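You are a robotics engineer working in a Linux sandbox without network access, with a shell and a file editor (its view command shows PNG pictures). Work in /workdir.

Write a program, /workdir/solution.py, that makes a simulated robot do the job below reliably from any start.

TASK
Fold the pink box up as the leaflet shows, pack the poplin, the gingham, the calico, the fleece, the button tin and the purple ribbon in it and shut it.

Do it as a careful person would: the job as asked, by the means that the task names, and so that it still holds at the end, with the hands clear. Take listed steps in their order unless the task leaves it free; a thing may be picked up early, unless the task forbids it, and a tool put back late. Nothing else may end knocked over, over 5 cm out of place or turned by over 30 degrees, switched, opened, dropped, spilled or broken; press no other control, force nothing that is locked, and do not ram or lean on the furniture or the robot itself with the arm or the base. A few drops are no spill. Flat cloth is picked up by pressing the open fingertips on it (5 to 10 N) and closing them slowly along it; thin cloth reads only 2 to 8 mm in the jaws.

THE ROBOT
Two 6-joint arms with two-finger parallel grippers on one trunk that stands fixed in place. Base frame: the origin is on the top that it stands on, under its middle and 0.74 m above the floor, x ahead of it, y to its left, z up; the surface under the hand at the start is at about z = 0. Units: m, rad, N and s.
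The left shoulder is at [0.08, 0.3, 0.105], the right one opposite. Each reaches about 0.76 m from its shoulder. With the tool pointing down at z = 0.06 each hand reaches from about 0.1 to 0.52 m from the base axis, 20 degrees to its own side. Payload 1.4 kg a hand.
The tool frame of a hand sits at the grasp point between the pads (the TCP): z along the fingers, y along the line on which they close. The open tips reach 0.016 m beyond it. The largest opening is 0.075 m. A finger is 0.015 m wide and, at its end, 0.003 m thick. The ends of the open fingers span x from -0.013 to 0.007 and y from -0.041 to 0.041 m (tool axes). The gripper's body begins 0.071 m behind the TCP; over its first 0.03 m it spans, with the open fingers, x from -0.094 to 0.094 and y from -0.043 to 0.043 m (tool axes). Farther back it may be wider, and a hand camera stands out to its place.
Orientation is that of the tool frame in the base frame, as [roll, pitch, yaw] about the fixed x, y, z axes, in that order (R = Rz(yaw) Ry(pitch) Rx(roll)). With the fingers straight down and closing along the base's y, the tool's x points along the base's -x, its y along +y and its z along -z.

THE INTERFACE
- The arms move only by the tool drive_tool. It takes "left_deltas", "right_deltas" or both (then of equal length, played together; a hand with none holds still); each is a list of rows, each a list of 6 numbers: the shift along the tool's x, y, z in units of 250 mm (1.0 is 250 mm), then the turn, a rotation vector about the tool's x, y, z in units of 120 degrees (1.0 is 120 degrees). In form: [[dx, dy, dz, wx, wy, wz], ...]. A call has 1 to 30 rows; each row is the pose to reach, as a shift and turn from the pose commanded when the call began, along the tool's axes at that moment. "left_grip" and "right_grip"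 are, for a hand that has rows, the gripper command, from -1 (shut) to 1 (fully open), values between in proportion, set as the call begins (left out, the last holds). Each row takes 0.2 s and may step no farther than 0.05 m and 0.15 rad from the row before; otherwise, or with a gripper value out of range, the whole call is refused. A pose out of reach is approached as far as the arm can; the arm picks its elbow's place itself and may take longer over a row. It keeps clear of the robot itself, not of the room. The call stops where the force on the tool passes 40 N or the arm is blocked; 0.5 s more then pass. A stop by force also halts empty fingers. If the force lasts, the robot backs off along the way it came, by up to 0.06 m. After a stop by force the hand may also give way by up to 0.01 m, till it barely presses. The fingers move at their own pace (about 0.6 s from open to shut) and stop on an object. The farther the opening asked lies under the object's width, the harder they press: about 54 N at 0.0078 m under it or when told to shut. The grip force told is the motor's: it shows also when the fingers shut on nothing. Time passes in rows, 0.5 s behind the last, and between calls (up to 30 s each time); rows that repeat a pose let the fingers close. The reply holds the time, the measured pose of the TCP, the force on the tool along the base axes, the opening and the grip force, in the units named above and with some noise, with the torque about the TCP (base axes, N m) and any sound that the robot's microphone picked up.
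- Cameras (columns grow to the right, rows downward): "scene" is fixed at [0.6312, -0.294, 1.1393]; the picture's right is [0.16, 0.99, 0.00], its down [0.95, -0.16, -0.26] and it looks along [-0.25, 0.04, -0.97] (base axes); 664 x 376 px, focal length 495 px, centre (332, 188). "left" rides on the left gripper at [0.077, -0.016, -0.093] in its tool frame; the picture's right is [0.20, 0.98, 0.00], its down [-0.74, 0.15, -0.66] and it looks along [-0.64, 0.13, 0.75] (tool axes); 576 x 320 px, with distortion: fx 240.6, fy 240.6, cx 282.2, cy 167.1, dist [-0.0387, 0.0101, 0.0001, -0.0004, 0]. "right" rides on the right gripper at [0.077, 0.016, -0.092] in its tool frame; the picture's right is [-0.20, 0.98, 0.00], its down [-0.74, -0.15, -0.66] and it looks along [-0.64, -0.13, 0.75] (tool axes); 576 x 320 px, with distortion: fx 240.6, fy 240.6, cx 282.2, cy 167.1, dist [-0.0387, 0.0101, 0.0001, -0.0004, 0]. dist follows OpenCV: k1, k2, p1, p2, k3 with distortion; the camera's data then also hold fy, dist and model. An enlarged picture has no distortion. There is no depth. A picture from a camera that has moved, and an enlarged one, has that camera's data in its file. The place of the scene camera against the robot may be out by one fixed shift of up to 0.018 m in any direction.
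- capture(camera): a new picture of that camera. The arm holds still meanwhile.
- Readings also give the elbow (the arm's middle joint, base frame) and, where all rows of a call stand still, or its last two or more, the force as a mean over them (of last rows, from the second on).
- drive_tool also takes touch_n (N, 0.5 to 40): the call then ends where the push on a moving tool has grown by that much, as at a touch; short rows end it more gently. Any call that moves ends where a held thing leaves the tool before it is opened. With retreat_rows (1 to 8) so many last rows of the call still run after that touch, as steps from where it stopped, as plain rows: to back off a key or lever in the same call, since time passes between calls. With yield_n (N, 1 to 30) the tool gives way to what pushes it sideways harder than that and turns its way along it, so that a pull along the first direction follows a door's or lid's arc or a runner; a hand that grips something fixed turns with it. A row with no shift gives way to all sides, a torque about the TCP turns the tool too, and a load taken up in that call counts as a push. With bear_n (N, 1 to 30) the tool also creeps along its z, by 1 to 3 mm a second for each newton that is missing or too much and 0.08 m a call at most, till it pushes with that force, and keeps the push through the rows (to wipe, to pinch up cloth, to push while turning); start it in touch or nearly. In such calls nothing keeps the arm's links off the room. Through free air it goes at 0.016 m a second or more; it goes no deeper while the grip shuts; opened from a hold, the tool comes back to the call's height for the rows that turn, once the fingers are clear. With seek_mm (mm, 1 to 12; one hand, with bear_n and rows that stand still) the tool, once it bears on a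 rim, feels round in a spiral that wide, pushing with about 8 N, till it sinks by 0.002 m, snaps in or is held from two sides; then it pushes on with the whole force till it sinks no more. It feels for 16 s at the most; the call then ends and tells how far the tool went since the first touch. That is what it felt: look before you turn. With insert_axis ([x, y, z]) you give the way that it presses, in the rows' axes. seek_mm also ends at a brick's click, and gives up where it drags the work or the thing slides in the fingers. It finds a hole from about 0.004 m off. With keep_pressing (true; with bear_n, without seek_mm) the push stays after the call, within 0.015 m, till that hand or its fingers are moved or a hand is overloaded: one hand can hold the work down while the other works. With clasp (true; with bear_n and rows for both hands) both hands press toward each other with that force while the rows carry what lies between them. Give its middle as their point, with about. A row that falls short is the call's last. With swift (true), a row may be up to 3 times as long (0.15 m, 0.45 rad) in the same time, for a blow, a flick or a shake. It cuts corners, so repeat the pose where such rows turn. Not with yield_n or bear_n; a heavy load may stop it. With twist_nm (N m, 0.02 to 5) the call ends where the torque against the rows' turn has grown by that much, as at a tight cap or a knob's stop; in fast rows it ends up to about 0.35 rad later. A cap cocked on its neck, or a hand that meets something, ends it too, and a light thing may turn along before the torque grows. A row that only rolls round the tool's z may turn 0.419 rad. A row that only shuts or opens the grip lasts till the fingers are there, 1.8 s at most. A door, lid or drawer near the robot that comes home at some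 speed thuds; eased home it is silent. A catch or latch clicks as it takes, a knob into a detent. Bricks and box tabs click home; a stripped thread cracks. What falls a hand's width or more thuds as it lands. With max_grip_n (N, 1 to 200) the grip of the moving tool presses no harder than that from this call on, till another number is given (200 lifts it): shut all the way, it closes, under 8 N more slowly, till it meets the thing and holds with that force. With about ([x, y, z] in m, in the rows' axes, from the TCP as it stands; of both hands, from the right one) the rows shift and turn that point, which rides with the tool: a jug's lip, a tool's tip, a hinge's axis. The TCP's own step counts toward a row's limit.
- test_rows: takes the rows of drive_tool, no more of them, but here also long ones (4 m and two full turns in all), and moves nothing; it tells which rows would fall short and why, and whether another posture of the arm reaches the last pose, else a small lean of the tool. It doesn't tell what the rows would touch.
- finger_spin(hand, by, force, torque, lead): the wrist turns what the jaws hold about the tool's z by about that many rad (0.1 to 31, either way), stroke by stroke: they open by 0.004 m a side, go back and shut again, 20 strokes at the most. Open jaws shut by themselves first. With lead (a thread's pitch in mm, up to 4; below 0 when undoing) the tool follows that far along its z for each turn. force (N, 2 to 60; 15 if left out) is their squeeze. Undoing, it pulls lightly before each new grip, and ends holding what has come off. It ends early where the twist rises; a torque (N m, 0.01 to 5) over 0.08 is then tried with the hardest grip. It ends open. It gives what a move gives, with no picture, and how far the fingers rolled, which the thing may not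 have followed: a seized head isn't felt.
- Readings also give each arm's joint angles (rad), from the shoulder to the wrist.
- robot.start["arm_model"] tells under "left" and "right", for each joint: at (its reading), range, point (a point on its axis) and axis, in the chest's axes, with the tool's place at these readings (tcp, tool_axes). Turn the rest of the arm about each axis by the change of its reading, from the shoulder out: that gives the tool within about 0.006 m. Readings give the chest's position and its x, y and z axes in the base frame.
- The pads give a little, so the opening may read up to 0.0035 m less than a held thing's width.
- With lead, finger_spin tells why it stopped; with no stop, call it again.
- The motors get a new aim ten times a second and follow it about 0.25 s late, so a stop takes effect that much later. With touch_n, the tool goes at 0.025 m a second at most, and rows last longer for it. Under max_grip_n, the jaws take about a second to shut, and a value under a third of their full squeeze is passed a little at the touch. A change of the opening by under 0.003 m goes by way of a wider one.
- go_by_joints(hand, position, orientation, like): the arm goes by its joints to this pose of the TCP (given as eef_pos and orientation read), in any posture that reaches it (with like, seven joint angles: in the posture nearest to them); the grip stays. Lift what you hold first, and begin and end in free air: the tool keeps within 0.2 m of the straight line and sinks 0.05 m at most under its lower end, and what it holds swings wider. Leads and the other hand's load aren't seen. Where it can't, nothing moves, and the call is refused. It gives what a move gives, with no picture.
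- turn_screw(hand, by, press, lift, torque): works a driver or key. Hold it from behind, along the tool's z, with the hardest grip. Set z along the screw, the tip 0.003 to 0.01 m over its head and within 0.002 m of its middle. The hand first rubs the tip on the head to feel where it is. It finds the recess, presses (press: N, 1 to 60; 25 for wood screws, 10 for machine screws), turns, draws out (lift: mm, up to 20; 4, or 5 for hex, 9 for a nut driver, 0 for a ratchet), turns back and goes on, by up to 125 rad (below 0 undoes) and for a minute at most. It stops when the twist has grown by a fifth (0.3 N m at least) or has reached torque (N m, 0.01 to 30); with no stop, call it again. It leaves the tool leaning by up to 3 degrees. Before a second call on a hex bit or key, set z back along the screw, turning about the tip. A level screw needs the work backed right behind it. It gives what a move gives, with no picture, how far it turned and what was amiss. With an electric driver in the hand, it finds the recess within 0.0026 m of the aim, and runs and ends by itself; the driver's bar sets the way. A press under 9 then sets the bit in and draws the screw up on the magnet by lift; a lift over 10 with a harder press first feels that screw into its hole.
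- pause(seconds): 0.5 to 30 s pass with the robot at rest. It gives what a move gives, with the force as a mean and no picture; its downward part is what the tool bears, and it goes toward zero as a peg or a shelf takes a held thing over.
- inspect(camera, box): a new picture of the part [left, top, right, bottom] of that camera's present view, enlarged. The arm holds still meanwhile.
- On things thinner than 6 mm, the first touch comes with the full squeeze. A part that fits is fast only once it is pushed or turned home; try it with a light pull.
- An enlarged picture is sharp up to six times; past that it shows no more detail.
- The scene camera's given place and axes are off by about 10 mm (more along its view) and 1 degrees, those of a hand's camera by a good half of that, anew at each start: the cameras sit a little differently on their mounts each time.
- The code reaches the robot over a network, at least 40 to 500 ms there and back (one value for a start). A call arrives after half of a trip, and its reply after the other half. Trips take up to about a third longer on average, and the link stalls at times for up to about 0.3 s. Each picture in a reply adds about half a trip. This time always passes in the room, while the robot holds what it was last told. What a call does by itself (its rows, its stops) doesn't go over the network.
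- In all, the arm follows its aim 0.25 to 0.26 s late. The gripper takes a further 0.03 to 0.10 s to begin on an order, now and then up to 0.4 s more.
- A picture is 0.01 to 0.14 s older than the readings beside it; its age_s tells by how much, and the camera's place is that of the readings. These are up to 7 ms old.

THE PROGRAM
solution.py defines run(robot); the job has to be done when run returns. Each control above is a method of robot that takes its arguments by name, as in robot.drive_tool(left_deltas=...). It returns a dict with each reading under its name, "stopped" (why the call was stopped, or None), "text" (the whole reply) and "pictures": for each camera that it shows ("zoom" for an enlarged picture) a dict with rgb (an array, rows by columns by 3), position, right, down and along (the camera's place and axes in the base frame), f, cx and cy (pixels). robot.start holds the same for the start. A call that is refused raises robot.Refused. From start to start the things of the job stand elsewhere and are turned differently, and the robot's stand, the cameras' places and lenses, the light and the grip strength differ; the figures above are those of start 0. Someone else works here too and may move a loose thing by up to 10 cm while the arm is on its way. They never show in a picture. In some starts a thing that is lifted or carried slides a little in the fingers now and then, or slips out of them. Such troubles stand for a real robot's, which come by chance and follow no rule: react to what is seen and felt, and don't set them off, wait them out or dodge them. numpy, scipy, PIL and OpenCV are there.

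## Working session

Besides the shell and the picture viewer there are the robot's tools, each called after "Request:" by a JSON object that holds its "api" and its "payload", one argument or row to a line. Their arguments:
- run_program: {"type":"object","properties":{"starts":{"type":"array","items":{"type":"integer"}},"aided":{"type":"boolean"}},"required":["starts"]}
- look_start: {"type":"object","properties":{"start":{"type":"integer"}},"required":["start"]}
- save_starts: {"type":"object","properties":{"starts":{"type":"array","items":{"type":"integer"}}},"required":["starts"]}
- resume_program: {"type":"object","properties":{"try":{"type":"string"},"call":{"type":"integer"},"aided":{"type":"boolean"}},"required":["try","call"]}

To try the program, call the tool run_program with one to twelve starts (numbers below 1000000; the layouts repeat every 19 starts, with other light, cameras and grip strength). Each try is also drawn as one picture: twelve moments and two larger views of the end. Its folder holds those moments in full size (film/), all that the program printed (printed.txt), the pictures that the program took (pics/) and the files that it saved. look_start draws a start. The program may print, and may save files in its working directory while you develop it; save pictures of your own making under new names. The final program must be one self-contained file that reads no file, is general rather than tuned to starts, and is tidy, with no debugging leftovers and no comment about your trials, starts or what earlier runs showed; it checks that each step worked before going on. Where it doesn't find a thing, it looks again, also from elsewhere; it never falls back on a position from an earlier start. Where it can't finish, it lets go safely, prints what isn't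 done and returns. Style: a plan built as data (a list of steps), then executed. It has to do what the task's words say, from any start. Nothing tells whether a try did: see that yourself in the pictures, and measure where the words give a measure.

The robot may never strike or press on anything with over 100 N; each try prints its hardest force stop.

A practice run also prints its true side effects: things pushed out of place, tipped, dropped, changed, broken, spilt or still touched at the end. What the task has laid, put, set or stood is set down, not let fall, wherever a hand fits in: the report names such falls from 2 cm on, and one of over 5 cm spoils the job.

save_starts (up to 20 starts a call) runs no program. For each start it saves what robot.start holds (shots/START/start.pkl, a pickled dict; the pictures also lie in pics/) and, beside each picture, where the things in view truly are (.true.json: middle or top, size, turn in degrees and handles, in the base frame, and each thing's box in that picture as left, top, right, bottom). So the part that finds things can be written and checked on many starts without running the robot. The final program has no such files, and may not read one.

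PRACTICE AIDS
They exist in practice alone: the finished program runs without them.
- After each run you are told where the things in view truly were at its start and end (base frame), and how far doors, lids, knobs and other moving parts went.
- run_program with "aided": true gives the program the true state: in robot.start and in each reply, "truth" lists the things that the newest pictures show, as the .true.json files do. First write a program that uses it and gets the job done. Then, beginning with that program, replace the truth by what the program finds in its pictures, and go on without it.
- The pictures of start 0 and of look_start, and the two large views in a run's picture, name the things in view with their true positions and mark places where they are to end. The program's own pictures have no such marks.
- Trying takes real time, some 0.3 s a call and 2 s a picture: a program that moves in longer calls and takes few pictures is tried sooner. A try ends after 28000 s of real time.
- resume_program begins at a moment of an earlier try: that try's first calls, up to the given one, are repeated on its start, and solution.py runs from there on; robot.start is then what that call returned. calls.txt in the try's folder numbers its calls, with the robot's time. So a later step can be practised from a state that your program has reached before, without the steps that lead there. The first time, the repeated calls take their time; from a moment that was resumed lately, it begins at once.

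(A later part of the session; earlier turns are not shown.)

```bash
cd /workdir; cat src/a_geometry.py src/b_arm.py
```

```text
import contextlib
import functools
import itertools
from dataclasses import dataclass, replace

import cv2
import numpy as np
from scipy.ndimage import map_coordinates
from scipy.optimize import least_squares
from scipy.spatial.transform import Rotation

# ---------------------------------------------------------------- geometry
# Poses are 4 x 4 matrices in metres. Angles are in degrees, but for the arms' joints.

MM = 1e-3
DEG = np.pi / 180
X, Y, Z = np.eye(3)
LEVEL = X + Y


class Failed(Exception):
    """A step did not have its effect, or cannot be carried out."""


class Slipped(Failed):
    """What was between the jaws has left them."""


def vec(*parts):
    return np.array(parts, float)


def mm(*parts):
    return vec(*parts) * MM


def norm(v):
    return np.linalg.norm(v, axis=-1)


def unit(v):
    return v / (norm(v)[..., None] + 1e-12)


def rot(rotvec):
    """The rotation matrix of a rotation vector given in degrees."""
    return cv2.Rodrigues(np.asarray(rotvec, float) * DEG)[0]


def rotvec(R):
    return Rotation.from_matrix(R).as_rotvec() / DEG


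def pose(p=(0, 0, 0), R=np.eye(3)):
    T = np.eye(4)
    T[:3, :3], T[:3, 3] = R, p
    return T


def inv(T):
    return pose(-T[:3, :3].T @ T[:3, 3], T[:3, :3].T)


def apply(T, points):
    return points @ T[:3, :3].T + T[:3, 3]


def turned(point, turn):
    """The motion that turns by a rotation vector about a point."""
    R = rot(turn)
    return pose(point - R @ point, R)


def flat(x, y, yaw):
    return pose((x, y, 0), rot(Z * yaw))


def yaw_of(T):
    return np.arctan2(T[1, 0], T[0, 0]) / DEG


def wrap(angle, period=360):
    return (angle + period / 2) % period - period / 2


def axes_along(z, x):
    z = unit(z)
    x = unit(x - z * (z @ x))
    return np.c_[x, np.cross(z, x), z]


def between(A, B, t):
    return pose(A[:3, 3] + t * (B[:3, 3] - A[:3, 3]), A[:3, :3] @ rot(t * rotvec(A[:3, :3].T @ B[:3, :3])))


def raised(T, height):
    return pose(Z * height * MM) @ T


def apart(A, B):
    """How far two poses differ: metres and degrees."""
    return norm(A[:3, 3] - B[:3, 3]), norm(rotvec(A[:3, :3].T @ B[:3, :3]))


# ---------------------------------------------------------------- the arms

UPPER, FORE, WRIST, TOOL = vec(0, 0, 0.264), vec(-0.06, 0, 0.245), vec(0, 0, 0.074), vec(0.044, 0, 0.1663)
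JOINT_LOW = vec(-2.58, -1.53, 0.45, -1.53, -1.53, -2.05)
JOINT_HIGH = vec(2.58, 2.05, 3.05, 1.53, 1.53, 2.05)
STIFFNESS = vec(80, 80, 80, 10, 10, 10)             # N m / rad of the motors
FLEX = vec(0, 0.045, 0.03, 0.45, 0.6, 0) * DEG      # rad / N m that the readings don't show
DOWN = np.diag([-1.0, 1, -1])
TIP = mm(0, 0, 16)
OPEN = 75
POST = 0.06                                         # the radius of the trunk and of the arms' feet
HAND_HULL = mm(*[(x, s * y, z) for s in (-1, 1) for x, y, z in
                 ((0, 41, 16), (94, 43, -70), (-94, 43, -50), (110, 20, -90), (0, 65, -55))])


def tip_at(point, R, tip=TIP):
    """The pose of the TCP that puts a point of the tool at a place."""
    return pose(point - R @ tip, R)


def hand_clearance(T, points, gap):
    """Roughly how far the nearest of the points is from a hand."""
    x, y, z = (apply(inv(T), points) / MM).T
    fingers = (z - 16, x - 7, 0.7 * (0.9 * z - 21 - x), -96 - x, abs(y) - gap / 2 - np.interp(z, (-50, -12, 16), (23, 6, 3)))
    wrist = (z + 88, abs(x) - 105, abs(y) - 45)
    return min(np.max(fingers, 0).min(), np.max(wrist, 0).min()) * MM


class Arm:
    """One arm's kinematics, with what the calibration finds out about it."""

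    def __init__(self, side, start):
        self.side = side
        self.foot = vec(0.06, 0.3 if side == "left" else -0.3, 0.1049)
        self.base = np.eye(4)
        self.offset = np.zeros(6)
        self.bias = np.zeros(6)
        self.read(start)
        self.command = self.reading
        self.goal = self.now
        self.mount = inv(self.reading) @ Picture(start["pictures"][side]).camera

    def read(self, reply):
        get = lambda name: reply[f"{self.side}_{name}"]
        self.reading = pose(get("eef_pos"), Rotation.from_euler("xyz", get("orientation")).as_matrix())
        self.force = vec(*reply.get(f"{self.side}_mean force", get("force")))
        self.gap = get("finger_gap") / MM

    def chain(self, q):
        """A point on each joint's axis, these axes, and the pose of the TCP."""
        q = q / DEG
        swing = rot(Z * q[0])
        upper, fore, wrist = (swing @ rot(Y * a) for a in np.cumsum(q[1:4]))
        R = wrist @ rot(X * q[4]) @ rot(Z * q[5])
        points = np.cumsum([self.foot, 0.02 * swing[:, 0], upper @ UPPER, fore @ FORE, wrist @ WRIST, R @ TOOL], 0)
        return points, np.array([Z, *[swing[:, 1]] * 3, wrist[:, 0], R[:, 2]]), pose(points[5], R)

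    def solve(self, T):
        """The joint angles for a pose as it is read; out of reach, the elbow goes past its range."""
        p = apply(T, -TOOL) - self.foot
        swing = np.arctan2(p[1], p[0])
        M = rot(-Z * swing / DEG) @ T[:3, :3]
        pitch = (np.arctan2(M[0, 2], M[2, 2]) + 0.5) % (2 * np.pi) - 0.5
        r, z = np.hypot(p[0], p[1]) - 0.02 - WRIST[2] * np.sin(pitch), p[2] - WRIST[2] * np.cos(pitch)
        a, b = UPPER[2], np.hypot(FORE[0], FORE[2])
        bend = np.arccos(np.clip((r * r + z * z - a * a - b * b) / (2 * a * b), -1, 1))
        shoulder = np.arctan2(r, z) - np.arctan2(b * np.sin(bend), a + b * np.cos(bend))
        elbow = bend - np.arctan2(FORE[0], FORE[2])
        return vec(swing, shoulder, elbow, pitch - shoulder - elbow,
                   -np.arcsin(np.clip(M[1, 2], -1, 1)), np.arctan2(M[1, 0], M[1, 1]))

    def sag(self, q):
        """How far the links' weight bends each joint beyond its reading."""
        points, axes, T = self.chain(q)
        masses = vec(0, 1.4, 1.0, 0.45, 0.4, 0.7)
        centres = np.array([points[0], points[1:3].mean(0), points[2:4].mean(0), points[4],
                            apply(T, -TOOL[2] * Z), apply(T, vec(0.008, 0, -0.09))])
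        beyond = lambda v: np.cumsum(v[::-1], 0)[::-1]
        levers = beyond(masses[:, None] * centres) - beyond(masses)[:, None] * points
        return FLEX * 9.81 * (axes[:, 1] * levers[:, 0] - axes[:, 0] * levers[:, 1])

    def true_pose(self, q):
        return self.base @ self.chain(q + self.offset + self.sag(q))[2]

    def joints(self, T):
        """The joint readings at which the TCP truly stands at a pose."""
        q = self.solve(inv(self.base) @ T) - self.offset
        return q - self.sag(q)

    def slack(self, T):
        """How far a pose is from a joint's end (rad) or from the robot's posts; below 0 it is out of reach."""
        q = self.joints(T)
        posts = norm((apply(T, HAND_HULL)[:, None] - [self.foot, 0 * self.foot]) * LEVEL).min() - POST
        return min((q - JOINT_LOW).min(), (JOINT_HIGH - q).min(), 5 * posts)

    def pressing(self, T, force, tip=TIP):
        """The pose to command so that the soft joints, held at T, push with that force."""
        q = self.joints(T)
        points, axes, tool = self.chain(q)
        return self.true_pose(q + np.cross(axes, apply(tool, tip) - points) @ force / STIFFNESS)

    @property
    def now(self):
        return self.true_pose(self.solve(self.reading))

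    def lag(self, T):
        """From where the fingertips would be at a pose to where they are (mm)."""
        return (apply(self.now, TIP) - apply(T, TIP)) / MM

    def facing(self, point, lean=0, spin=0):
        """The hand's orientation over a point: down, but for a lean away from the shoulder."""
        out = unit((point - self.foot) * LEVEL)
        return axes_along(out * np.tan(lean * DEG) - Z, -out) @ rot(Z * spin)

    def within_reach(self, T):
        """The pose, leant outward about the fingertips as far as the arm needs it."""
        across = unit(np.cross(apply(T, -TOOL) - self.foot, Z))
        leant = (turned(apply(T, TIP), across * lean) @ T for lean in range(0, 70, 2))
        return next((P for P in leant if self.slack(P) > 0.04), T)

    def swing_to(self, start, end):
        """A way between two poses along which all joints turn evenly."""
        a, b = self.joints(start), self.joints(end)
        count = int(np.abs(b - a).max() / 0.08) + 1
        return [self.true_pose(a + (b - a) * i / count) for i in range(1, count)] + [end]


class Body:
    """Moves the hands along true poses, and takes pictures."""

    def __init__(self, robot):
        self.robot = robot
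        self.left, self.right = self.arms = Arm("left", robot.start), Arm("right", robot.start)
        self.clicks = 0
        self.scene_camera = Picture(robot.start["pictures"]["scene"]).camera

    def read(self, reply):
        for arm in self.arms:
            arm.read(reply)
        self.clicks += reply["text"].count("click")

    def wait(self, seconds):
        self.read(self.robot.pause(seconds=seconds))

    def move(self, arm, way, gap=None, **options):
        if gap is not None:
            options[f"{arm.side}_grip"] = float(2 * gap / OPEN - 1)
        self.move_together([arm], [[T] for T in way], **options)

    def move_together(self, arms, way, step=40, turn=7.5, rest=0, **options):
        """The way lists a pose for each of the arms; a row takes at most step mm and turn degrees."""
        rows, last = [], [arm.goal for arm in arms]
        for poses in way:
            shift, angle = np.max([apart(A, B) for A, B in zip(last, poses)], 0)
            count = int(max(shift / (step * MM), angle / turn) * 0.999) + 1
            rows += [[between(A, B, (i + 1) / count) for A, B in zip(last, poses)] for i in range(count)]
            last = poses
        rows += [last] * rest
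        for arm, poses in zip(arms, zip(*rows)):
            if min(arm.slack(T) for T in poses) < min(0, arm.slack(arm.goal)) - 0.02:
                raise Failed(f"a place is out of the {arm.side} arm's reach")
        for first in range(0, len(rows), 30):
            aims = []
            for arm, poses in zip(arms, zip(*rows[first:first + 30])):
                commands = [arm.chain(arm.joints(T) + arm.bias)[2] for T in poses]
                deltas = [inv(arm.command) @ T for T in commands]
                options[f"{arm.side}_deltas"] = [np.r_[T[:3, 3] / 0.25, rotvec(T[:3, :3]) / 120].tolist() for T in deltas]
                aims.append((commands[-1], poses[-1]))
            reply = self.robot.drive_tool(**options)
            self.read(reply)
            for arm, aim in zip(arms, aims):
                arm.command, arm.goal = aim
            if reply["stopped"] or "out of reach" in reply["text"]:
                for arm in self.arms if reply["stopped"] else arms:
                    arm.command, arm.goal, arm.bias = arm.reading, arm.now, np.zeros(6)
                if "left the tool" in reply["text"]:
                    raise Slipped("something has slipped from the jaws")
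                raise Failed(f"a move was cut short ({reply['stopped'] or 'out of reach'})")

    def settle(self, arm, T, tolerance=1.5):
        """Make up for the joints' friction till the fingertips are within so many mm of a pose."""
        for _ in range(3):
            if norm(arm.lag(T)) > tolerance:
                arm.bias = np.clip(arm.bias + 0.7 * (arm.joints(T) - arm.joints(arm.now)), -0.06, 0.06)
                self.move(arm, [], rest=1)

    def relax(self, arm):
        if arm.bias.any():
            arm.goal, arm.bias = arm.true_pose(arm.joints(arm.goal) + arm.bias), np.zeros(6)

    def grip(self, arm, gap, **options):
        self.move(arm, [], gap=gap, rest=5, **options)

    def travel(self, arm, T, above, **options):
        """Go to a pose through the free air, the whole hand staying so many mm above the table."""
        self.relax(arm)
        if (apart(arm.goal, T) < vec(0.025, 15)).all():
            return self.move(arm, [T], **options)
        lifted = lambda P: arm.within_reach(raised(P, max(0, above - apply(P, HAND_HULL)[:, 2].min() / MM)))
        start, end = lifted(arm.goal), lifted(T)
        way = arm.swing_to(arm.goal, start) + [lifted(P) for P in arm.swing_to(start, end)] + arm.swing_to(end, T)
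        self.move(arm, thin_out(arm.goal, way), **options)

    def picture(self, arm=None):
        name = arm.side if arm else "scene"
        if arm:
            self.wait(0.5)
        picture = Picture(self.robot.capture(camera=name)["pictures"][name])
        if arm:
            picture.joints = arm.solve(arm.reading)
        picture.camera = arm.now @ arm.mount if arm else self.scene_camera
        return picture


def thin_out(start, way):
    """Leave out the poses of a way that one row can skip."""
    kept = [start]
    for T, following in zip(way, way[1:]):
        shift, angle = apart(kept[-1], following)
        if shift > 0.03 or angle > 7:
            kept.append(T)
    return kept[1:] + way[-1:]
```

```bash
cd /workdir; cat src/h_shutting.py src/k_plan.py
```

```text
# ---------------------------------------------------------------- ways to shut the lid

# The lid's angle and the back wall's, how far from the lid's middle the inner fingertip stands on it (mm),
# the slant of the jaws' line against the lid, and the outer finger's push on the wing (N).
CAGE_ROWS = ((147, 88, 54.8, 25, 0), (145, 86, 45.5, 25, 1.8), (132, 80, 43, 28, 2), (127, 77, 37.6, 31, 2.2),
             (126, 77, 31.2, 33, 2.5), (126, 77, 25.2, 33, 2.8), (140, 80, 25.2, 33, 2.8), (150, 83, 25.2, 33, 2.8),
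             (157, 84, 25.2, 33, 2.8), (157, 88, 42.6, 30, 0))
# The lid's angle, the opening of the jaws (mm), and the rear fingertip's push on the lid (N).
FLAP_ROWS = ((160, 56, 2), (161, 48, 2), (162, 41, 2), (163, 35, 2), (167, 35, 2.2), (170, 35, 2.2), (169, 45, 0))


@dataclass
class Cage:
    """How one hand stands astride a wing, and what it does from there."""
    lean: float
    flip: int
    start: np.ndarray
    work: list
    retreat: list

    def __iter__(self):
        return iter([raised(self.start, 30)] + self.work)


def lid_frame(box, angle, wall):
    return box.changed({"back wall": wall, "lid": angle - wall}).frames()["lid"]


def astride(box, lid, s, slant, lean, flip):
    """The orientation of a hand astride a wing, and the corner of the inner fingertip that meets the lid."""
    jaws = flip * lid[:3, :3] @ vec(-s * np.cos(slant * DEG), 0, -np.sin(slant * DEG))
    across = unit(np.cross(jaws, box.T[:3, :3] @ rot(X * lean) @ -Z))
    return np.c_[across, jaws, np.cross(across, jaws)], mm(7 if across @ lid[:3, 2] > 0 else -13, flip * OPEN / 2, 16)


def holds(arm, box):
    """Bear on the front wall from the front, clear of the lid's way."""
    for lean in (30, 35, 40, 45):
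        T = box.T @ tip_at(mm(-62, -65, 42.5), rot(X * lean) @ axes_along(-Z, Y), mm(-13, 0, 9))
        yield [T @ pose(mm(0, 0, -40)), T, arm.pressing(T, -Z * 5)]


def cages(arm, box):
    s = -1 if arm.side == "left" else 1
    for lean, flip in itertools.product((0, 10, 20), (-1, 1)):
        def at(angle, wall, x, slant):
            lid = lid_frame(box, angle, wall)
            return tip_at(apply(lid, mm(s * x, 216, 0)), *astride(box, lid, s, slant, lean, flip))

        work = [arm.pressing(at(*row), -s * push * box.T[:3, 0] - 0.25 * Z, mm(0, -flip * OPEN / 2, 8))
                for *row, push in CAGE_ROWS]
        retreat = [arm.within_reach(moved_along(box, at(157, 88, 47, 27), s * out, 0, 40)) for out in (0, 100)]
        yield Cage(lean, flip, at(*CAGE_ROWS[0][:4]), work, retreat)


def swings(arm, box, cage):
    """Hook the inner finger behind the lid's far edge, and draw the lid over till the hand stands astride it."""
    start = box.lid_angle

    def frame(angle):
        return lid_frame(box, angle, min(88, box.angles["back wall"] + 0.55 * (angle - start)))

    for first_lean in range(0, 50, 5):
        def at(angle):
            lid, lean = frame(angle), np.interp(angle, (110, 138), (first_lean, cage.lean))
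            R, corner = astride(box, frame(138), 1, 28, lean, cage.flip)
            on_top = np.clip((angle - lean - 85) / 30, 0, 1)
            point = (1 - on_top) * (apply(lid, mm(68, 244, 0)) + R @ TIP) + on_top * apply(lid, mm(63.5, 212, 0))
            return arm.pressing(tip_at(point, R, corner), lid[:3, 2] * 0.7 * min(1, abs(angle - start) / 60))

        yield ([moved_along(box, at(start), 0, 20, up) for up in (55, 0)]
               + [at(angle) for angle in np.linspace(start, 135, 13)] + [arm.pressing(cage.start, -0.6 * Z)])


def flap_tucks(arm, box):
    """One fingertip bears on the lid while the jaws shut, so that the other draws the flap in."""
    for spin, lean in itertools.product((0, 180), (23, 28, 18)):
        R = box.T[:3, :3] @ rot(X * lean) @ rot(Z * spin) @ DOWN

        def at(angle, gap, force):
            rear = mm(0, np.sign(R[:, 1] @ box.T[:3, 1]) * gap / 2, 16)
            return arm.pressing(tip_at(apply(lid_frame(box, angle, 90), mm(0, 211, 0)), R, rear), -Z * force, rear)

        rows = ((box.lid_angle, 56, 0),) + FLAP_ROWS
        steps = [(at(*row), row[1]) for row in rows]
        yield Strokes([(raised(steps[0][0], 45), 56)] + steps + [(raised(steps[-1][0], 35), 45)])


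# ---------------------------------------------------------------- the plan

# Where the box has to lie for the arms to reach their work: x, y and its turn.
AT_EDGE = "half over the table's edge"
FOR_SIDES = (0.41, -0.33, 90)
FOR_FRONT = (0.35, -0.39, 185)
FOR_BACK_EARS = (0.38, -0.33, 150)
FOR_BACK_WALL = (0.421, -0.308, 138)
BETWEEN_ARMS = (0.31, -0.17, 268)

# What is to be done, where the box lies for it, the step that does it, and that step's arguments.
PLAN = [
    ("find the blank", None, Job.calibrate),
    ("lift the left side", AT_EDGE, Job.fold, "left side", 45, side_lifts, "left side"),
    ("lift the right side", AT_EDGE, Job.fold, "right side", 45, side_lifts, "right side"),
    ("fold the left side up", FOR_SIDES, Job.fold, "left side", 80, side_folds, "left side"),
    ("fold the right side up", FOR_SIDES, Job.fold, "right side", 80, side_folds, "right side"),
    ("turn the right front ear in", FOR_FRONT, Job.fold, "right front ear", 75, ear_folds, "right front ear"),
    ("turn the left front ear in", FOR_FRONT, Job.fold, "left front ear", 75, ear_folds, "left front ear"),
    ("lift the front wall", FOR_FRONT, Job.fold, "front wall", 15, front_wall_bends),
    ("fold the front wall up", FOR_FRONT, Job.fold, "front wall", 38, front_wall_folds),
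    ("bend the front wall over", FOR_FRONT, Job.fold, "wall top", 20, wall_top_folds),
    ("roll the front wall in", FOR_FRONT, Job.roll),
    ("lock the front wall", FOR_FRONT, Job.seat_wall),
    ("turn the right back ear in", FOR_BACK_EARS, Job.fold, "right back ear", 75, ear_folds, "right back ear"),
    ("turn the left back ear in", FOR_BACK_EARS, Job.fold, "left back ear", 75, ear_folds, "left back ear"),
    ("raise the back wall", FOR_BACK_WALL, Job.fold, "back wall", 28, back_wall_bends),
    ("fold the flap", FOR_BACK_WALL, Job.fold, "flap", 78, lid_edge_folds, "flap", 150, 15),
    ("fold the right wing", BETWEEN_ARMS, Job.fold, "right wing", 38, lid_edge_folds, "right wing", 97, 1),
    ("fold the left wing", BETWEEN_ARMS, Job.fold, "left wing", 38, lid_edge_folds, "left wing", 97, 1),
    ("pack the poplin", BETWEEN_ARMS, Job.pack, "poplin"),
    ("pack the gingham", BETWEEN_ARMS, Job.pack, "gingham"),
    ("pack the calico", BETWEEN_ARMS, Job.pack, "calico"),
    ("pack the fleece", BETWEEN_ARMS, Job.pack, "fleece"),
    ("pack the button tin", BETWEEN_ARMS, Job.pack, "button tin"),
    ("pack the purple ribbon", BETWEEN_ARMS, Job.pack, "purple ribbon"),
    ("tuck the lid's wings in", BETWEEN_ARMS, Job.tuck_wings),
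    ("shut the lid", None, Job.shut),
]
ATTEMPTS = 5


def carry_out(job, place, action, *arguments):
    """Do one step of the plan; after a failure, let go, look at what there is now and try again."""
    for attempt in range(ATTEMPTS):
        try:
            if attempt:
                job.recover()
            if place is AT_EDGE:
                job.slide_to_edge()
            elif place:
                job.bring(place)
            return action(job, *arguments)
        except Failed:
            if attempt == ATTEMPTS - 1:
                raise
```

```bash
cd /workdir; cat src/j_job.py
```

```text
# ---------------------------------------------------------------- the job

SURE, LIKELY = 0.65, 0.45       # shares of the box's outline that the pictures confirm
ALIKE = 0.4                     # how much like itself a thing has to look


def viewpoints(arm, target, above=80):
    """Poses from which the hand's camera looks at a point, from different sides."""
    for back, spin in itertools.product((0.1, 0.17, 0.04), (0, 45, -45, 90, -90)):
        R = arm.facing(target, 5, spin)
        T = arm.within_reach(pose(target * LEVEL + back * unit(R[:, 0] * LEVEL) + Z * max(125, above + 16) * MM, R))
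        if arm.slack(T) > 0.03 and apply(T, HAND_HULL)[:, 0].min() > min(0.16, target[0] - 0.07):
            yield T


class Job:
    """The steps of the work. Each looks at what is there, can be tried again, and checks its effect."""

    def __init__(self, robot):
        self.body = Body(robot)
        self.left, self.right = self.body.arms
        self.table = Table(self.right.foot)
        self.things = things_to_pack()
        self.box = None
        self.before = None      # the box as it was when it was last seen
        self.doubt = {}         # by how many degrees the creases that were worked since then may be off

    # ---- getting about

    @property
    def headroom(self):
        """The height (mm) above which a hand is clear of the box, however its creases have come to rest."""
        if not self.box:
            return 50
        boxes = [self.box.changed({name: self.box.angles[name] + k * spread for name, spread in self.doubt.items()})
                 for k in (-2, -1, 0, 1)]
        return max(25, *(box.rim()[:, 2].max() / MM for box in boxes + [self.before])) + 25

    def other(self, arm):
        return self.left if arm is self.right else self.right

    def travel(self, arm, T, **options):
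        self.body.travel(arm, T, self.headroom, **options)

    def park(self, arm):
        place = arm.foot * LEVEL + rot(Z * (-45 if arm is self.right else 10)) @ vec(0.35, 0, 0.12)
        T = arm.within_reach(pose(place, arm.facing(place, 5)))
        if apart(arm.goal, T)[0] > 0.02:
            self.body.travel(arm, T, max(self.headroom, 90))

    def let_go(self):
        """Open the jaws a little, and draw the hands straight back."""
        for arm in self.body.arms:
            if apply(arm.goal, TIP)[2] < self.headroom * MM:
                self.body.relax(arm)
                self.body.move(arm, [arm.now], gap=min(OPEN, arm.gap + 20), rest=3, max_grip_n=200)
                self.body.move(arm, [arm.within_reach(raised(arm.goal @ pose(mm(0, 0, -45)), 5))], step=15)

    def recover(self):
        self.let_go()
        if self.box:
            self.doubt = {name: 25 for name in self.doubt}
            self.look()

    # ---- looking

    def calibrate(self):
        """Find the flat blank, and fit the arms and the cameras to what the hands see of it."""
        body = self.body
        for arm in body.arms:
            self.park(arm)
        before = body.picture()
        T = find_blank(before)[0]
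        first = Box(T).fitted([before], {}, 5)[0]
        seen = []
        for arm, count in ((self.right, 12), (self.left, 9)):
            pictures = []
            for P in calibration_poses(arm, T, count):
                self.travel(arm, P, gap=OPEN)
                pictures.append(body.picture(arm))
            self.park(arm)
            scene = body.picture()
            if apart(first.T, first.fitted([scene], {}, 20)[0].T)[0] > 3 * MM:
                raise Failed("the blank has been moved")
            if arm is self.right:
                T = roughly_placed(pictures, T)
            fit_arm(arm, pictures, T)
            seen += pictures
        body.scene_camera = scene.camera = before.camera = scene_camera(scene, T)
        self.box = self.before = Box(T)
        self.travel(self.right, next(viewpoints(self.right, vec(0.52, -0.4, 0))))
        self.table.update(seen + [scene, body.picture(), body.picture(self.right)], self.box)

    def look(self):
        """Find the box again, and how far the creases that are in doubt are folded."""
        arm = self.right
        self.park(self.left)
        for T in itertools.islice(viewpoints(arm, self.box.T[:3, 3], self.headroom), 3):
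            self.travel(arm, T, gap=OPEN)
            pictures = [self.body.picture(), self.body.picture(arm)]
            box, share = self.box.fitted(pictures, self.doubt, 20)
            if share < SURE:
                guesses = [self.box, self.before, self.box.searched(pictures), self.before.searched(pictures)]
                box, share = max((guess.fitted(pictures, self.doubt, 20) for guess in guesses), key=lambda fit: fit[1])
            if share >= LIKELY:
                self.box, self.before, self.doubt = box, box, {}
                return
        raise Failed("the box is not to be seen as it should be")

    def check_box(self, picture):
        """Make sure that the box has stayed where it was while a hand was on its way."""
        box, share = self.box.fitted([self.body.picture(), picture], {}, 15)
        shift, turn = apart(box.T, self.box.T)
        if shift > 7 * MM or turn > 3 or share < LIKELY / 2:
            raise Failed("the box has moved")

    def come_to_box(self, arm, T, gap):
        self.travel(arm, T, gap=gap)
        self.check_box(self.body.picture(arm))

    def expect(self, name, least, most=105):
        if not least <= self.box.angles[name] <= most:
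            raise Failed(f"the {name} stands at {self.box.angles[name]:.0f} degrees")

    # ---- moving the box

    def slide(self, way, spots=FLOOR_SPOTS, spins=range(-90, 270, 45)):
        arm = self.right
        poses = easiest(arm, slides(arm, way, spots, spins))
        self.come_to_box(arm, poses[0], OPEN)
        self.body.move(arm, poses[:-2], step=15, turn=5, rest=1)
        self.body.move(arm, poses[-2:])
        self.park(arm)
        self.box = self.box.at(find_blank(self.body.picture())[0])
        self.look()

    def turn_blank(self, angle):
        """Turn the flat blank by one of its wings, or first shift it to where there is room for that."""
        def room_needed(spot):
            way = swivel(self.box, spot, angle)
            return self.table.clearing(map(Box, way), [apply(T, spot) for T in way])

        spot = min(WING_SPOTS, key=lambda spot: norm(room_needed(spot)))
        if norm(room_needed(spot)) > 0.012:
            self.slide(self.table.way(self.box, pose(room_needed(spot)) @ self.box.T))
        else:
            self.slide(swivel(self.box, spot, angle), [spot], (0, 180))

    def slide_to_edge(self):
        """Slide the flat blank till its front half hangs over the table's edge."""
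        goal = self.table.clear_place(self.box.at(flat(self.table.edge, -0.33, 90)))
        for _ in range(16):
            miss, turn = (goal - self.box.T)[:3, 3], wrap(90 - yaw_of(self.box.T))
            if abs(turn) > (7 if norm(miss) < 0.06 else 4):
                self.turn_blank(np.clip(turn, -40, 40))
            elif abs(miss[0]) > 0.008 or abs(miss[1]) > 0.025:
                self.slide(self.table.way(self.box, pose(miss) @ self.box.T))
            else:
                return
        raise Failed("the blank does not follow the fingertips")

    def pinch(self, arm, plan):
        body = self.body
        self.come_to_box(arm, plan.approach[0], plan.gap)
        body.move(arm, plan.approach[1:], step=15, rest=1)
        body.move(arm, plan.work[:1], gap=0, rest=4)
        if not 0.8 < arm.gap < 5:
            raise Failed("the jaws have missed the card")
        self.doubt = {name: 15 for name, angle in plan.result.angles.items() if angle != self.box.angles[name]}
        body.move(arm, plan.work[1:], step=25, turn=6, rest=1)
        if plan.dwell:
            body.wait(plan.dwell)
        if arm.gap < 0.8:
            raise Failed("the card has slipped from the jaws")
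        self.box = plan.result
        body.move(arm, plan.back, step=25, rest=1)
        body.grip(arm, 22)
        body.move(arm, [arm.within_reach(T) for T in plan.retreat])

    def bring(self, station):
        """Carry the box to where the arms can do the next thing, unless it lies about there."""
        for _ in range(4):
            goal = self.table.clear_place(self.box.at(flat(*station)))
            shift, turn = apart(self.box.T, goal)
            if shift < 0.02 and turn < 6:
                return
            way = self.table.way(self.box, goal, share=1 / (turn // 72 + 1))
            self.pinch(self.right, easiest(self.right, carries(self.right, self.box, way)))
            self.look()
        raise Failed("the box does not go where it is carried")

    # ---- folding

    def fold(self, name, least, planner, *arguments):
        """Fold a crease so far that it comes to rest at the least angle or more."""
        arm = self.left if name == "left wing" else self.right
        if self.box.angles[name] < least:
            plan = easiest(arm, planner(arm, self.box, *arguments))
            self.park(self.other(arm))
            self.pinch(arm, plan)
            self.look()
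        self.expect(name, least)

    def follow(self, arm, strokes, step):
        self.come_to_box(arm, *strokes.steps[0])
        for T, gap in strokes.steps[1:]:
            with contextlib.suppress(Slipped):      # card that only brushes both pads counts as held
                self.body.move(arm, [T], gap=gap, step=step, turn=4, rest=1)

    def roll(self):
        """Roll the front wall over the ears, down to the floor."""
        arm, body = self.right, self.body
        self.follow(arm, easiest(arm, rolls(arm, self.box)), step=8)
        body.grip(arm, 0)
        thickness = arm.gap
        body.grip(arm, 24)
        body.move(arm, [raised(arm.goal, 60)])
        if not 6 < thickness < 11:
            raise Failed("the front wall does not lie round the ears")
        self.box = self.box.changed(dict.fromkeys(("front wall", "wall top", "inner wall", "left side", "right side",
                                                   "left front ear", "right front ear"), 90))
        self.look()

    def seat_wall(self):
        """Stroke down the rolled wall with a light grip, till both of its tabs have clicked into the floor."""
        arm, body = self.right, self.body
        above, high, low = easiest(arm, wall_strokes(arm, self.box))
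        self.come_to_box(arm, above, 30)
        for squeeze in (5, 8, 12):
            body.move(arm, [high], step=15)
            with contextlib.suppress(Slipped):
                body.grip(arm, 0, max_grip_n=squeeze)
                body.move(arm, [low], step=6, rest=5)
            body.grip(arm, 24, max_grip_n=200)
            if body.clicks >= 2:
                break
        body.move(arm, [high, above], step=15)
        self.look()
        if body.clicks < 2:
            raise Failed("the front wall's tabs have not clicked home")

    # ---- packing

    def bearing(self, thing, picture, point):
        """The height of what a thing lies on: the box's floor or a cloth in it, the bare mat, or else the board."""
        local = apply(inv(self.box.T), point) / MM
        if (abs(local[:2]) < (100, 70)).all():
            under = [other.slot for other in self.things if other.slot and not other.round and other is not thing]
            return max([3] + [z + 16 for x, _, z in under if abs(x - local[0]) < 25]) * MM
        pixels = picture.project(np.array([point * LEVEL + rot(Z * a) @ mm(48, 0, 0) for a in range(0, 360, 10)]))[0]
        mat, lit = (sample(np.float32(mask), pixels).sum() for mask in (picture.mat, picture.rgb.max(2) > 100))
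        return 0 if mat > 0.65 * lit else BOARD

    def sight(self, thing, picture, middle, reach):
        """Note where a thing lies, if the picture shows it within reach of a point."""
        T, likeness = thing.seen_in(picture, middle, reach)
        if likeness > ALIKE / 2:
            T, likeness = thing.seen_in(picture, vec(*T[:2, 3], self.bearing(thing, picture, T[:3, 3])), 0.025)
        if likeness > ALIKE:
            thing.T = T
        return likeness > ALIKE

    def find_things(self):
        """Look for the things whose place isn't known: from above, then with the hands all over the table."""
        def pictures():
            for arm in self.body.arms:
                self.park(arm)
            yield self.body.picture(), vec(0.32, 0, BOARD), (0.22, 0.4)
            for view, y, x in itertools.product((0, 1, 2), (0.12, 0.25, 0, -0.15), (0.36, 0.24)):
                arm = self.left if y > -0.1 else self.right
                for T in itertools.islice(viewpoints(arm, vec(x, y, 0), self.headroom), view, view + 1):
                    self.park(self.other(arm))
                    self.travel(arm, T, gap=OPEN)
                    yield self.body.picture(arm), vec(x, y, BOARD), 0.15

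        search = pictures()
        while missing := [thing for thing in self.things if thing.T is None]:
            view = next(search, None)
            if not view:
                raise Failed(f"the {missing[0].name} is nowhere to be seen")
            for thing in missing:
                self.sight(thing, *view)

    def carrier(self, thing, goal):
        """The arm that takes a thing to a goal with the least lean of its hand, and that lean: 90 if neither can."""
        leans = [(arm, next((abs(way.lean) for way in transfers(arm, self.box, thing, goal) if ease(arm, way) > 0.08), 90))
                 for arm in (self.right, self.left)]
        return min(leans, key=lambda pair: pair[1])

    def in_box(self, slot):
        return self.box.T @ pose(mm(*slot), rot(Z * 90))

    def pick(self, arm, thing, goal):
        """Take hold of a thing where the hand's own camera sees it from right above."""
        body = self.body
        self.park(self.other(arm))
        self.travel(arm, easiest(arm, transfers(arm, self.box, thing, goal)).above, gap=OPEN)
        expected, thing.T = thing.T, None
        if not self.sight(thing, body.picture(arm), expected[:3, 3], 0.11) or apart(expected, thing.T)[0] > 0.03:
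            raise Failed(f"the {thing.name} is not where it was seen")
        plan = easiest(arm, transfers(arm, self.box, thing, goal))
        self.travel(arm, plan.above, gap=62, rest=1)
        body.settle(arm, plan.above)
        body.move(arm, [plan.grasp], step=12, rest=1)
        body.settle(arm, plan.grasp, 3)
        body.grip(arm, 0, max_grip_n=25)
        if not 36 < arm.gap < 48:
            raise Failed(f"the jaws have missed the {thing.name}")
        return plan

    def set_down(self, arm, T, above):
        self.body.move(arm, [T], step=10, rest=1)
        self.body.grip(arm, 51, max_grip_n=200)
        self.body.move(arm, [above], step=15)

    def transfer(self, arm, thing, goal):
        body = self.body
        plan = self.pick(arm, thing, goal)
        source, thing.T, over = thing.T, None, plan.carry[-1]
        body.move(arm, plan.carry[:1], step=15, rest=1)
        body.move(arm, plan.carry[1:], step=25, rest=1)
        body.settle(arm, over, 2)
        picture = body.picture(arm)
        try:
            self.check_box(picture)
        except Failed:
            body.move(arm, plan.carry[::-1], step=25, rest=1)
            self.set_down(arm, plan.grasp, plan.above)
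            thing.T = source
            raise
        held = (arm.now @ inv(plan.place) @ goal)[:3, 3]
        T, likeness = thing.seen_in(picture, held, 0.025)
        slid = (T[:3, 3] - held) * (likeness > ALIKE and norm(T[:3, 3] - held) > 5 * MM)
        body.move(arm, [pose(-slid) @ over])
        self.set_down(arm, pose(-slid) @ plan.place, over)
        body.grip(arm, OPEN)
        if not self.sight(thing, body.picture(arm), goal[:3, 3], 0.06) or apart(goal, thing.T)[0] > 0.012:
            raise Failed(f"the {thing.name} does not lie where it was put")

    def pass_on(self, thing, goal):
        """Put a thing on the bare mat, at a place from which a hand can take it on to a goal."""
        places = [flat(x, y, yaw) for x in np.arange(0.2, 0.42, 0.04) for y in np.arange(-0.1, 0.2, 0.04) for yaw in (0, 60, 120)]
        for place in sorted(places, key=lambda place: apart(place, goal)[0]):
            others = np.vstack([self.box.rim()] + [other.T[:3, 3] for other in self.things])
            if min(self.table.room_at(place[None, :3, 3])[0] + 0.025, norm((others - place[:3, 3]) * LEVEL).min()) > 0.07:
                arm, lean = self.carrier(thing, place)
                if lean < 90 and self.carrier(replace(thing, T=place), goal)[1] < 30:
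                    return self.transfer(arm, thing, place)
        raise Failed(f"the {thing.name} is out of reach")

    def pack(self, name):
        thing = next(thing for thing in self.things if thing.name == name)
        self.find_things()
        lean = functools.cache(lambda i, slot: self.carrier(self.things[i], self.in_box(slot))[1])
        rest = range(self.things.index(thing), len(self.things))
        slot = min(layouts(self.things), key=lambda slots: sum(lean(i, slots[i]) ** 2 for i in rest))[rest[0]]
        goal = self.in_box(slot)
        if lean(rest[0], slot) == 90:
            self.pass_on(thing, goal)
        self.transfer(self.carrier(thing, goal)[0], thing, goal)
        thing.slot = slot

    # ---- shutting the lid

    def swing_lid(self, cage):
        """The left hand holds the tray down while the right one brings the lid over it."""
        body, left, right = self.body, self.left, self.right
        swing, hold = easiest(right, swings(right, self.box, cage), 0.06), easiest(left, holds(left, self.box), 0.06)
        self.come_to_box(right, swing[0], OPEN)
        self.come_to_box(left, hold[0], 50)
        body.move(left, hold[1:], step=12, rest=1)
        self.doubt = {"back wall": 12, "lid": 20, "left wing": 15, "right wing": 15}
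        body.move(right, swing[1:], step=12, rest=1)
        body.settle(right, cage.start)
        body.move(left, [hold[1], hold[0], moved_along(self.box, hold[0], -130, 0, 10)], step=15)

    def tuck_wings(self):
        """With the jaws astride the lid's side edges, the hands press the wings in and lower the lid."""
        body, left = self.body, self.left
        self.doubt = {"back wall": 8, "lid": 3, "left wing": 8, "right wing": 8}
        self.look()
        cage = [easiest(arm, cages(arm, self.box), 0.06) for arm in body.arms]
        self.swing_lid(cage[1])
        above = raised(cage[0].start, 20)
        body.move(left, left.swing_to(left.goal, moved_along(self.box, above, -100, 0, 0)) + [above], gap=OPEN, step=20)
        body.settle(left, above)
        body.move(left, [cage[0].start], step=10)
        rows = list(zip(cage[0].work, cage[1].work))
        for row in rows[:-2]:
            body.move_together(body.arms, [row], step=5, turn=2, rest=1)
        blocked = max(arm.lag(arm.goal)[2] for arm in body.arms) > 5
        body.move_together(body.arms, rows[:1] if blocked else rows[-2:], step=5, turn=2, rest=1)
        body.move_together(body.arms, zip(cage[0].retreat, cage[1].retreat), step=10)
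        self.box = self.box.changed({"back wall": 45, "lid": 25} if blocked else
                                    {"back wall": 88, "lid": 65, "left wing": 87, "right wing": 87})
        self.look()
        self.expect("lid", 50)

    def shut(self):
        """Draw the flap in behind the front wall, and press the lid home."""
        arm, body = self.right, self.body
        self.follow(arm, easiest(arm, flap_tucks(arm, self.box)), step=5)
        way = easiest(arm, presses(arm, apply(self.box.T, mm(0, -45, 42)), 8, self.box.T[:3, 0]))
        body.move(arm, arm.swing_to(arm.goal, way[0]), gap=60)
        body.move(arm, way[1:2], step=6, rest=1)
        if arm.lag(way[3])[2] > 7:
            raise Failed("the lid does not go down")
        body.move(arm, way[2:3], step=6, rest=1)
        body.wait(20)
        body.move(arm, way[3:], step=10)
        self.box = self.box.changed(dict.fromkeys(("back wall", "lid", "flap", "left wing", "right wing"), 90))
        self.doubt = {"lid": 8}
        self.look()
        self.expect("lid", 85)
```

```bash
cd /workdir; cat src/c_picture.py src/d_box.py
```

```text
# ---------------------------------------------------------------- pictures

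def sample(image, pixels):
    return map_coordinates(image, [pixels[..., 1], pixels[..., 0]], order=1, mode="nearest")


def blur(image, sigma):
    return cv2.GaussianBlur(image, (0, 0), sigma)


def grow(mask, size):
    return cv2.dilate(mask.astype(np.uint8), np.ones((size, size), np.uint8)) > 0


class Picture:
    """A picture freed of distortion, its camera's pose, and what its colours tell."""

    def __init__(self, data):
        self.f, self.centre = data["f"], vec(data["cx"], data["cy"]) - 0.5
        left, _, right = np.linalg.svd(np.c_[data["right"], data["down"], data["along"]])
        self.camera = pose(data["position"], left @ right)
        self.joints = None
        rgb = np.asarray(data["rgb"], np.float32)
        if data.get("dist") is not None:
            lens = lambda fy: vec((self.f, 0, self.centre[0]), (0, fy, self.centre[1]), (0, 0, 1))
            rgb = cv2.undistort(rgb, lens(data["fy"]), vec(*data["dist"]), None, lens(self.f))
        self.rgb = rgb
        r, g, b = cv2.split(blur(rgb, 0.8))
        total = r + g + b + 30
        self.light = np.log(total)
        self.rosy = r + b - 2 * g
        self.pink = (self.rosy > np.interp(r, (215, 245), (0.05, 0.022)) * total) & (r > b)
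        self.green = (g - r > 0.035 * total) & (g >= b)
        smooth = cv2.blur(rgb, (5, 5))
        top, colour = smooth.max(2), np.ptp(smooth, axis=2)
        overhead = self.camera[2, 3] > 0.7
        robot = ((top < 125) & (colour < 14)) | (overhead & (colour < 0.13 * top))
        self.hidden = np.float32(grow(~grow(~robot, 5), 11 if overhead else 15))
        self.evidence = (2 * np.float32(self.pink) - 1) * (1 - self.hidden)

    @property
    def mat(self):
        return self.green & (self.light < np.median(self.light[self.green]) + 0.25) if self.green.any() else self.green

    @property
    def balanced(self):
        """The picture with its colour cast and brightness evened out by those of the mat."""
        return self.rgb / np.median(self.rgb[self.green], 0) * (120, 150, 133) if self.green.any() else self.rgb

    def project(self, points):
        """The pixels of the points, and their depths."""
        local = apply(inv(self.camera), points)
        depth = np.maximum(local[..., 2], 1e-3)
        return self.centre + self.f * local[..., :2] / depth[..., None], depth

    def rays(self, pixels):
        local = np.concatenate([(pixels - self.centre) / self.f, np.ones_like(pixels[..., :1])], -1)
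        return local @ self.camera[:3, :3].T

    def shows(self, pixels):
        inside = ((pixels > 4) & (pixels < vec(*self.light.shape[::-1]) - 5)).all(-1)
        return inside & (sample(self.hidden, pixels) < 0.5)

    def from_above(self, image, corner, size, cell, height=0.0):
        """The image laid on a level plane: columns along x and rows along y, from that corner."""
        corners = vec((0, 0), (1, 0), (1, 1), (0, 1)) * size
        pixels = self.project(np.c_[corner + corners * cell, [height] * 4])[0]
        warp = cv2.getPerspectiveTransform(np.float32(pixels), np.float32(corners))
        return cv2.warpPerspective(np.float32(image), warp, tuple(size))


# ---------------------------------------------------------------- the box
# The box's frame: the origin under the middle of its floor, x to its right, y toward the lid, z up.

CARD = 3 * MM
BALANCE = mm(0, 50, 0)


def mirrored(half):
    return half + [(-x, y) for x, y in half[::-1]]


def panel_table():
    """name: (parent, a point of the crease, the way the panel runs from it, outline), flat and in mm."""
    table = {
        "floor": (None, (0, 0), (0, 1), mirrored([(101.5, -71.6), (101.5, 71.6)])),
        "front wall": ("floor", (0, -71.6), (0, -1), mirrored([(103, -110.6), (103, -71.6)])),
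        "wall top": ("front wall", (0, -110.6), (0, -1), mirrored([(99, -117.2), (99, -110.6)])),
        "inner wall": ("wall top", (0, -117.2), (0, -1), mirrored(
            [(38.8, -154), (38.8, -156.8), (73.5, -156.8), (73.5, -154), (95.8, -154), (98.8, -117.2)])),
        "back wall": ("floor", (0, 71.6), (0, 1), mirrored([(102, 71.6), (102, 110.3)])),
        "lid": ("back wall", (0, 110.3), (0, 1), mirrored([(97.4, 110.3), (97.4, 243.4)])),
        "flap": ("lid", (0, 243.4), (0, 1), mirrored([(92.6, 243.4), (80.2, 275.4)])),
    }
    for side, s in (("left", -1), ("right", 1)):
        for name, parent, point, way, outline in (
                ("side", "floor", (101.5, 0), (1, 0), [(101.5, -68.2), (140.7, -68.2), (140.7, 68.2), (101.5, 68.2)]),
                ("front ear", f"{side} side", (122, -68.2), (0, -1),
                 [(105.2, -68.2), (105.2, -117.6), (129, -117.6), (138.8, -98.4), (138.8, -68.2)]),
                ("back ear", f"{side} side", (122, 68.2), (0, 1),
                 [(138.8, 68.2), (138.8, 95.4), (128.6, 115.4), (105.2, 115.4), (105.2, 68.2)]),
                ("wing", "lid", (96.8, 180), (1, 0), [(96.8, 119), (109.4, 124), (116.4, 131), (122.3, 140.2),
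                                                      (128.1, 152), (128.1, 225.6), (96.8, 238.7)])):
            table[f"{side} {name}"] = (parent, (s * point[0], point[1]), (s * way[0], way[1]),
                                       [(s * x, y) for x, y in outline[::s]])
    return table


class Panel:
    def __init__(self, name, parent, point, way, outline):
        self.name, self.parent = name, parent
        self.crease = mm(*point, 1.5)
        self.way = vec(*way, 0)
        self.axis = np.cross(self.way, Z)
        self.outline = mm(*[(x, y, 1.5) for x, y in outline])
        rim, along = [], []
        for a, b in zip(self.outline, np.roll(self.outline, -1, 0)):
            length = norm(b - a)
            for d in np.linspace(3 * MM, length - 3 * MM, int(length / (5 * MM))) if length > 9 * MM else []:
                rim.append(a + d * unit(b - a))
                along.append(unit(b - a))
        self.rim, self.along = np.array(rim), np.array(along)


PANELS = {name: Panel(name, *entry) for name, entry in panel_table().items()}


def lineage(name):
    return [] if name is None else [name] + lineage(PANELS[name].parent)


def in_front(camera, corners):
    """The part of a polygon that lies in front of a camera."""
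    depth = apply(inv(camera), corners)[:, 2] - 0.02
    if depth.min() > 0:
        return corners
    kept = []
    for a, b, da, db in zip(corners, np.roll(corners, -1, 0), depth, np.roll(depth, -1)):
        kept += [a] * int(da > 0) + ([a + (b - a) * da / (da - db)] if da * db < 0 else [])
    return np.array(kept)


@dataclass
class Matches:
    """Points of the box's outline, each with the plane through the camera of the edge seen near it."""
    panels: np.ndarray
    points: np.ndarray
    planes: np.ndarray
    due: int


class Box:
    """Where the box is believed to lie, and how far each crease is folded."""

    def __init__(self, T, angles=None):
        self.T = T
        self.angles = dict(angles or dict.fromkeys(PANELS, 0.0))

    def changed(self, angles):
        return Box(self.T, {**self.angles, **angles})

    def at(self, T):
        return Box(T, self.angles)

    def tipped(self, crease, angle):
        """The whole box turned about the line of a crease, so that the floor rises from it."""
        return self.at(self.T @ turned(PANELS[crease].crease, -PANELS[crease].axis * angle))

    @property
    def lid_angle(self):
        return self.angles["back wall"] + self.angles["lid"]

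    def rim(self):
        frames = self.frames()
        return np.vstack([apply(frames[name], panel.rim) for name, panel in PANELS.items()])

    def frames(self):
        """For each panel, the motion from its place in the flat blank to where it is."""
        frames = {None: self.T}
        for name, panel in PANELS.items():
            frames[name] = frames[panel.parent] @ turned(panel.crease, panel.axis * self.angles[name])
        return frames

    def cover(self, picture, frames=None):
        """The part of a picture that the box should cover."""
        frames = frames or self.frames()
        mask = np.zeros(picture.light.shape, np.float32)
        for name, panel in PANELS.items():
            for face in (-CARD / 2, CARD / 2):
                corners = in_front(picture.camera, apply(frames[name], panel.outline + face * Z))
                if len(corners) > 2:
                    cv2.fillPoly(mask, [np.int32(16 * picture.project(corners)[0])], 1, shift=4)
        return mask

    def agreement(self, pictures):
        """How many pixels the box would cover that are pink, less those that are not."""
        frames = self.frames()
        return sum(float(np.vdot(picture.evidence, self.cover(picture, frames))) for picture in pictures)

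    def outline_matches(self, picture, reach):
        """Look for the box's outline within so many pixels of where it should be."""
        frames = self.frames()
        names = np.concatenate([[name] * len(panel.rim) for name, panel in PANELS.items()])
        middle = self.rim()
        along = np.vstack([panel.along @ frames[name][:3, :3].T for name, panel in PANELS.items()])
        face = np.vstack([np.tile(frames[name][:3, 2], (len(panel.rim), 1)) for name, panel in PANELS.items()])
        eye = picture.camera[:3, 3]
        out = unit(np.cross(along, middle - eye))
        out *= np.sign((out * np.cross(along, face)).sum(1))[:, None]
        points = middle + face * np.sign((out * face).sum(1))[:, None] * CARD / 2
        pixels, depth = picture.project(points)
        across = unit((out @ picture.camera[:3, :3])[:, :2])
        beside = lambda offsets: pixels[:, None] + offsets[None, :, None] * across[:, None]
        free = sample(self.cover(picture, frames), beside(vec(2, 3.5, 5))).max(1) < 0.5
        offsets = np.arange(-reach - 1, reach + 1.1, 0.5)
        profile = sample(picture.rosy, beside(offsets))
        drop, offsets = profile[:, :-4] - profile[:, 4:], offsets[2:-2]
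        best = drop.max(1)
        weight = np.maximum(drop - 0.4 * best[:, None], 0) * (abs(offsets - offsets[drop.argmax(1)][:, None]) < 2.6)
        shift = (weight * offsets).sum(1) / (weight.sum(1) + 1e-9)
        seen = pixels + across * shift[:, None]
        due = free & picture.shows(pixels) & (depth > 0.03)
        good = due & picture.shows(seen) & (best > 15) & (abs(shift) < reach - 1)
        planes = np.c_[across, -(across * (seen - picture.centre)).sum(1) / picture.f] * (picture.f / depth)[:, None]
        return Matches(names[good], points[good], planes[good], int(due.sum()))

    def stepped(self, x, creases):
        """The box shifted (mm) and turned along its own axes, and with the creases folded further."""
        return Box(self.T @ flat(x[0] * MM, x[1] * MM, x[2]),
                   {**self.angles, **{name: self.angles[name] + d for name, d in zip(creases, x[3:])}})

    def fitted(self, pictures, doubt, moved):
        """The box as the pictures show it, and the share of its outline that they confirm.

        doubt tells by how many degrees each crease may be off, moved by how many mm the whole box.
        """
        creases = list(doubt)
        spread = np.r_[moved, moved, moved / 3, list(doubt.values())]
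        x = np.zeros(len(spread))
        for size in (1, 1, 0.5, 0.25, 0.12):
            for i in np.flatnonzero(spread * size > 1):
                trials = [x + np.eye(len(x))[i] * spread[i] * size * k for k in (0, -0.5, 0.5, -1, 1)]
                x = max(trials, key=lambda t: self.stepped(t, creases).agreement(pictures) - 10 * norm(t / spread) ** 2)
        for reach in (12, 8, 6, 4, 4):
            box = self.stepped(x, creases)
            matches = [box.outline_matches(picture, reach) for picture in pictures]
            rows, errors = map(np.concatenate, zip(*[box.equations(*pair, creases) for pair in zip(pictures, matches)]))
            change = np.zeros(len(x))
            for _ in range(6):
                weights = 0.2 / (1 + ((errors + rows @ change) * 4 / reach) ** 2)
                normal = rows.T @ (weights[:, None] * rows) + np.diag(spread ** -2.0)
                change = -np.linalg.solve(normal, rows.T @ (weights * errors) + x / spread ** 2)
            x = x + change
        share = (abs(errors + rows @ change) < 2).sum() / (20 + sum(found.due for found in matches))
        return self.stepped(x, creases), share

    def searched(self, pictures):
        """The box at the place within 0.14 m at which it covers the pink in the pictures best."""
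        box = self
        for shift, turn, count in ((28, 15, 5), (10, 5, 2)):
            steps = range(-count, count + 1)
            box = max((box.at(box.T @ flat(a * shift * MM, b * shift * MM, c * turn))
                       for a in steps for b in steps for c in steps[1:-1]), key=lambda b: b.agreement(pictures))
        return box

    def equations(self, picture, found, creases):
        """The misfit of each matched point in pixels, and how it changes with each number of stepped()."""
        points, normals = found.points, found.planes @ picture.camera[:3, :3].T
        frames = self.frames()
        columns = [normals @ self.T[:3, :2] * MM, np.cross(points - self.T[:3, 3], normals)[:, 2:] * DEG]
        for name in creases:
            moves = np.isin(found.panels, [other for other in PANELS if name in lineage(other)])
            lever = points - apply(frames[name], PANELS[name].crease)
            columns.append((moves * (np.cross(lever, normals) @ frames[name][:3, :3] @ PANELS[name].axis) * DEG)[:, None])
        return np.hstack(columns), (normals * (points - picture.camera[:3, 3])).sum(1)
```

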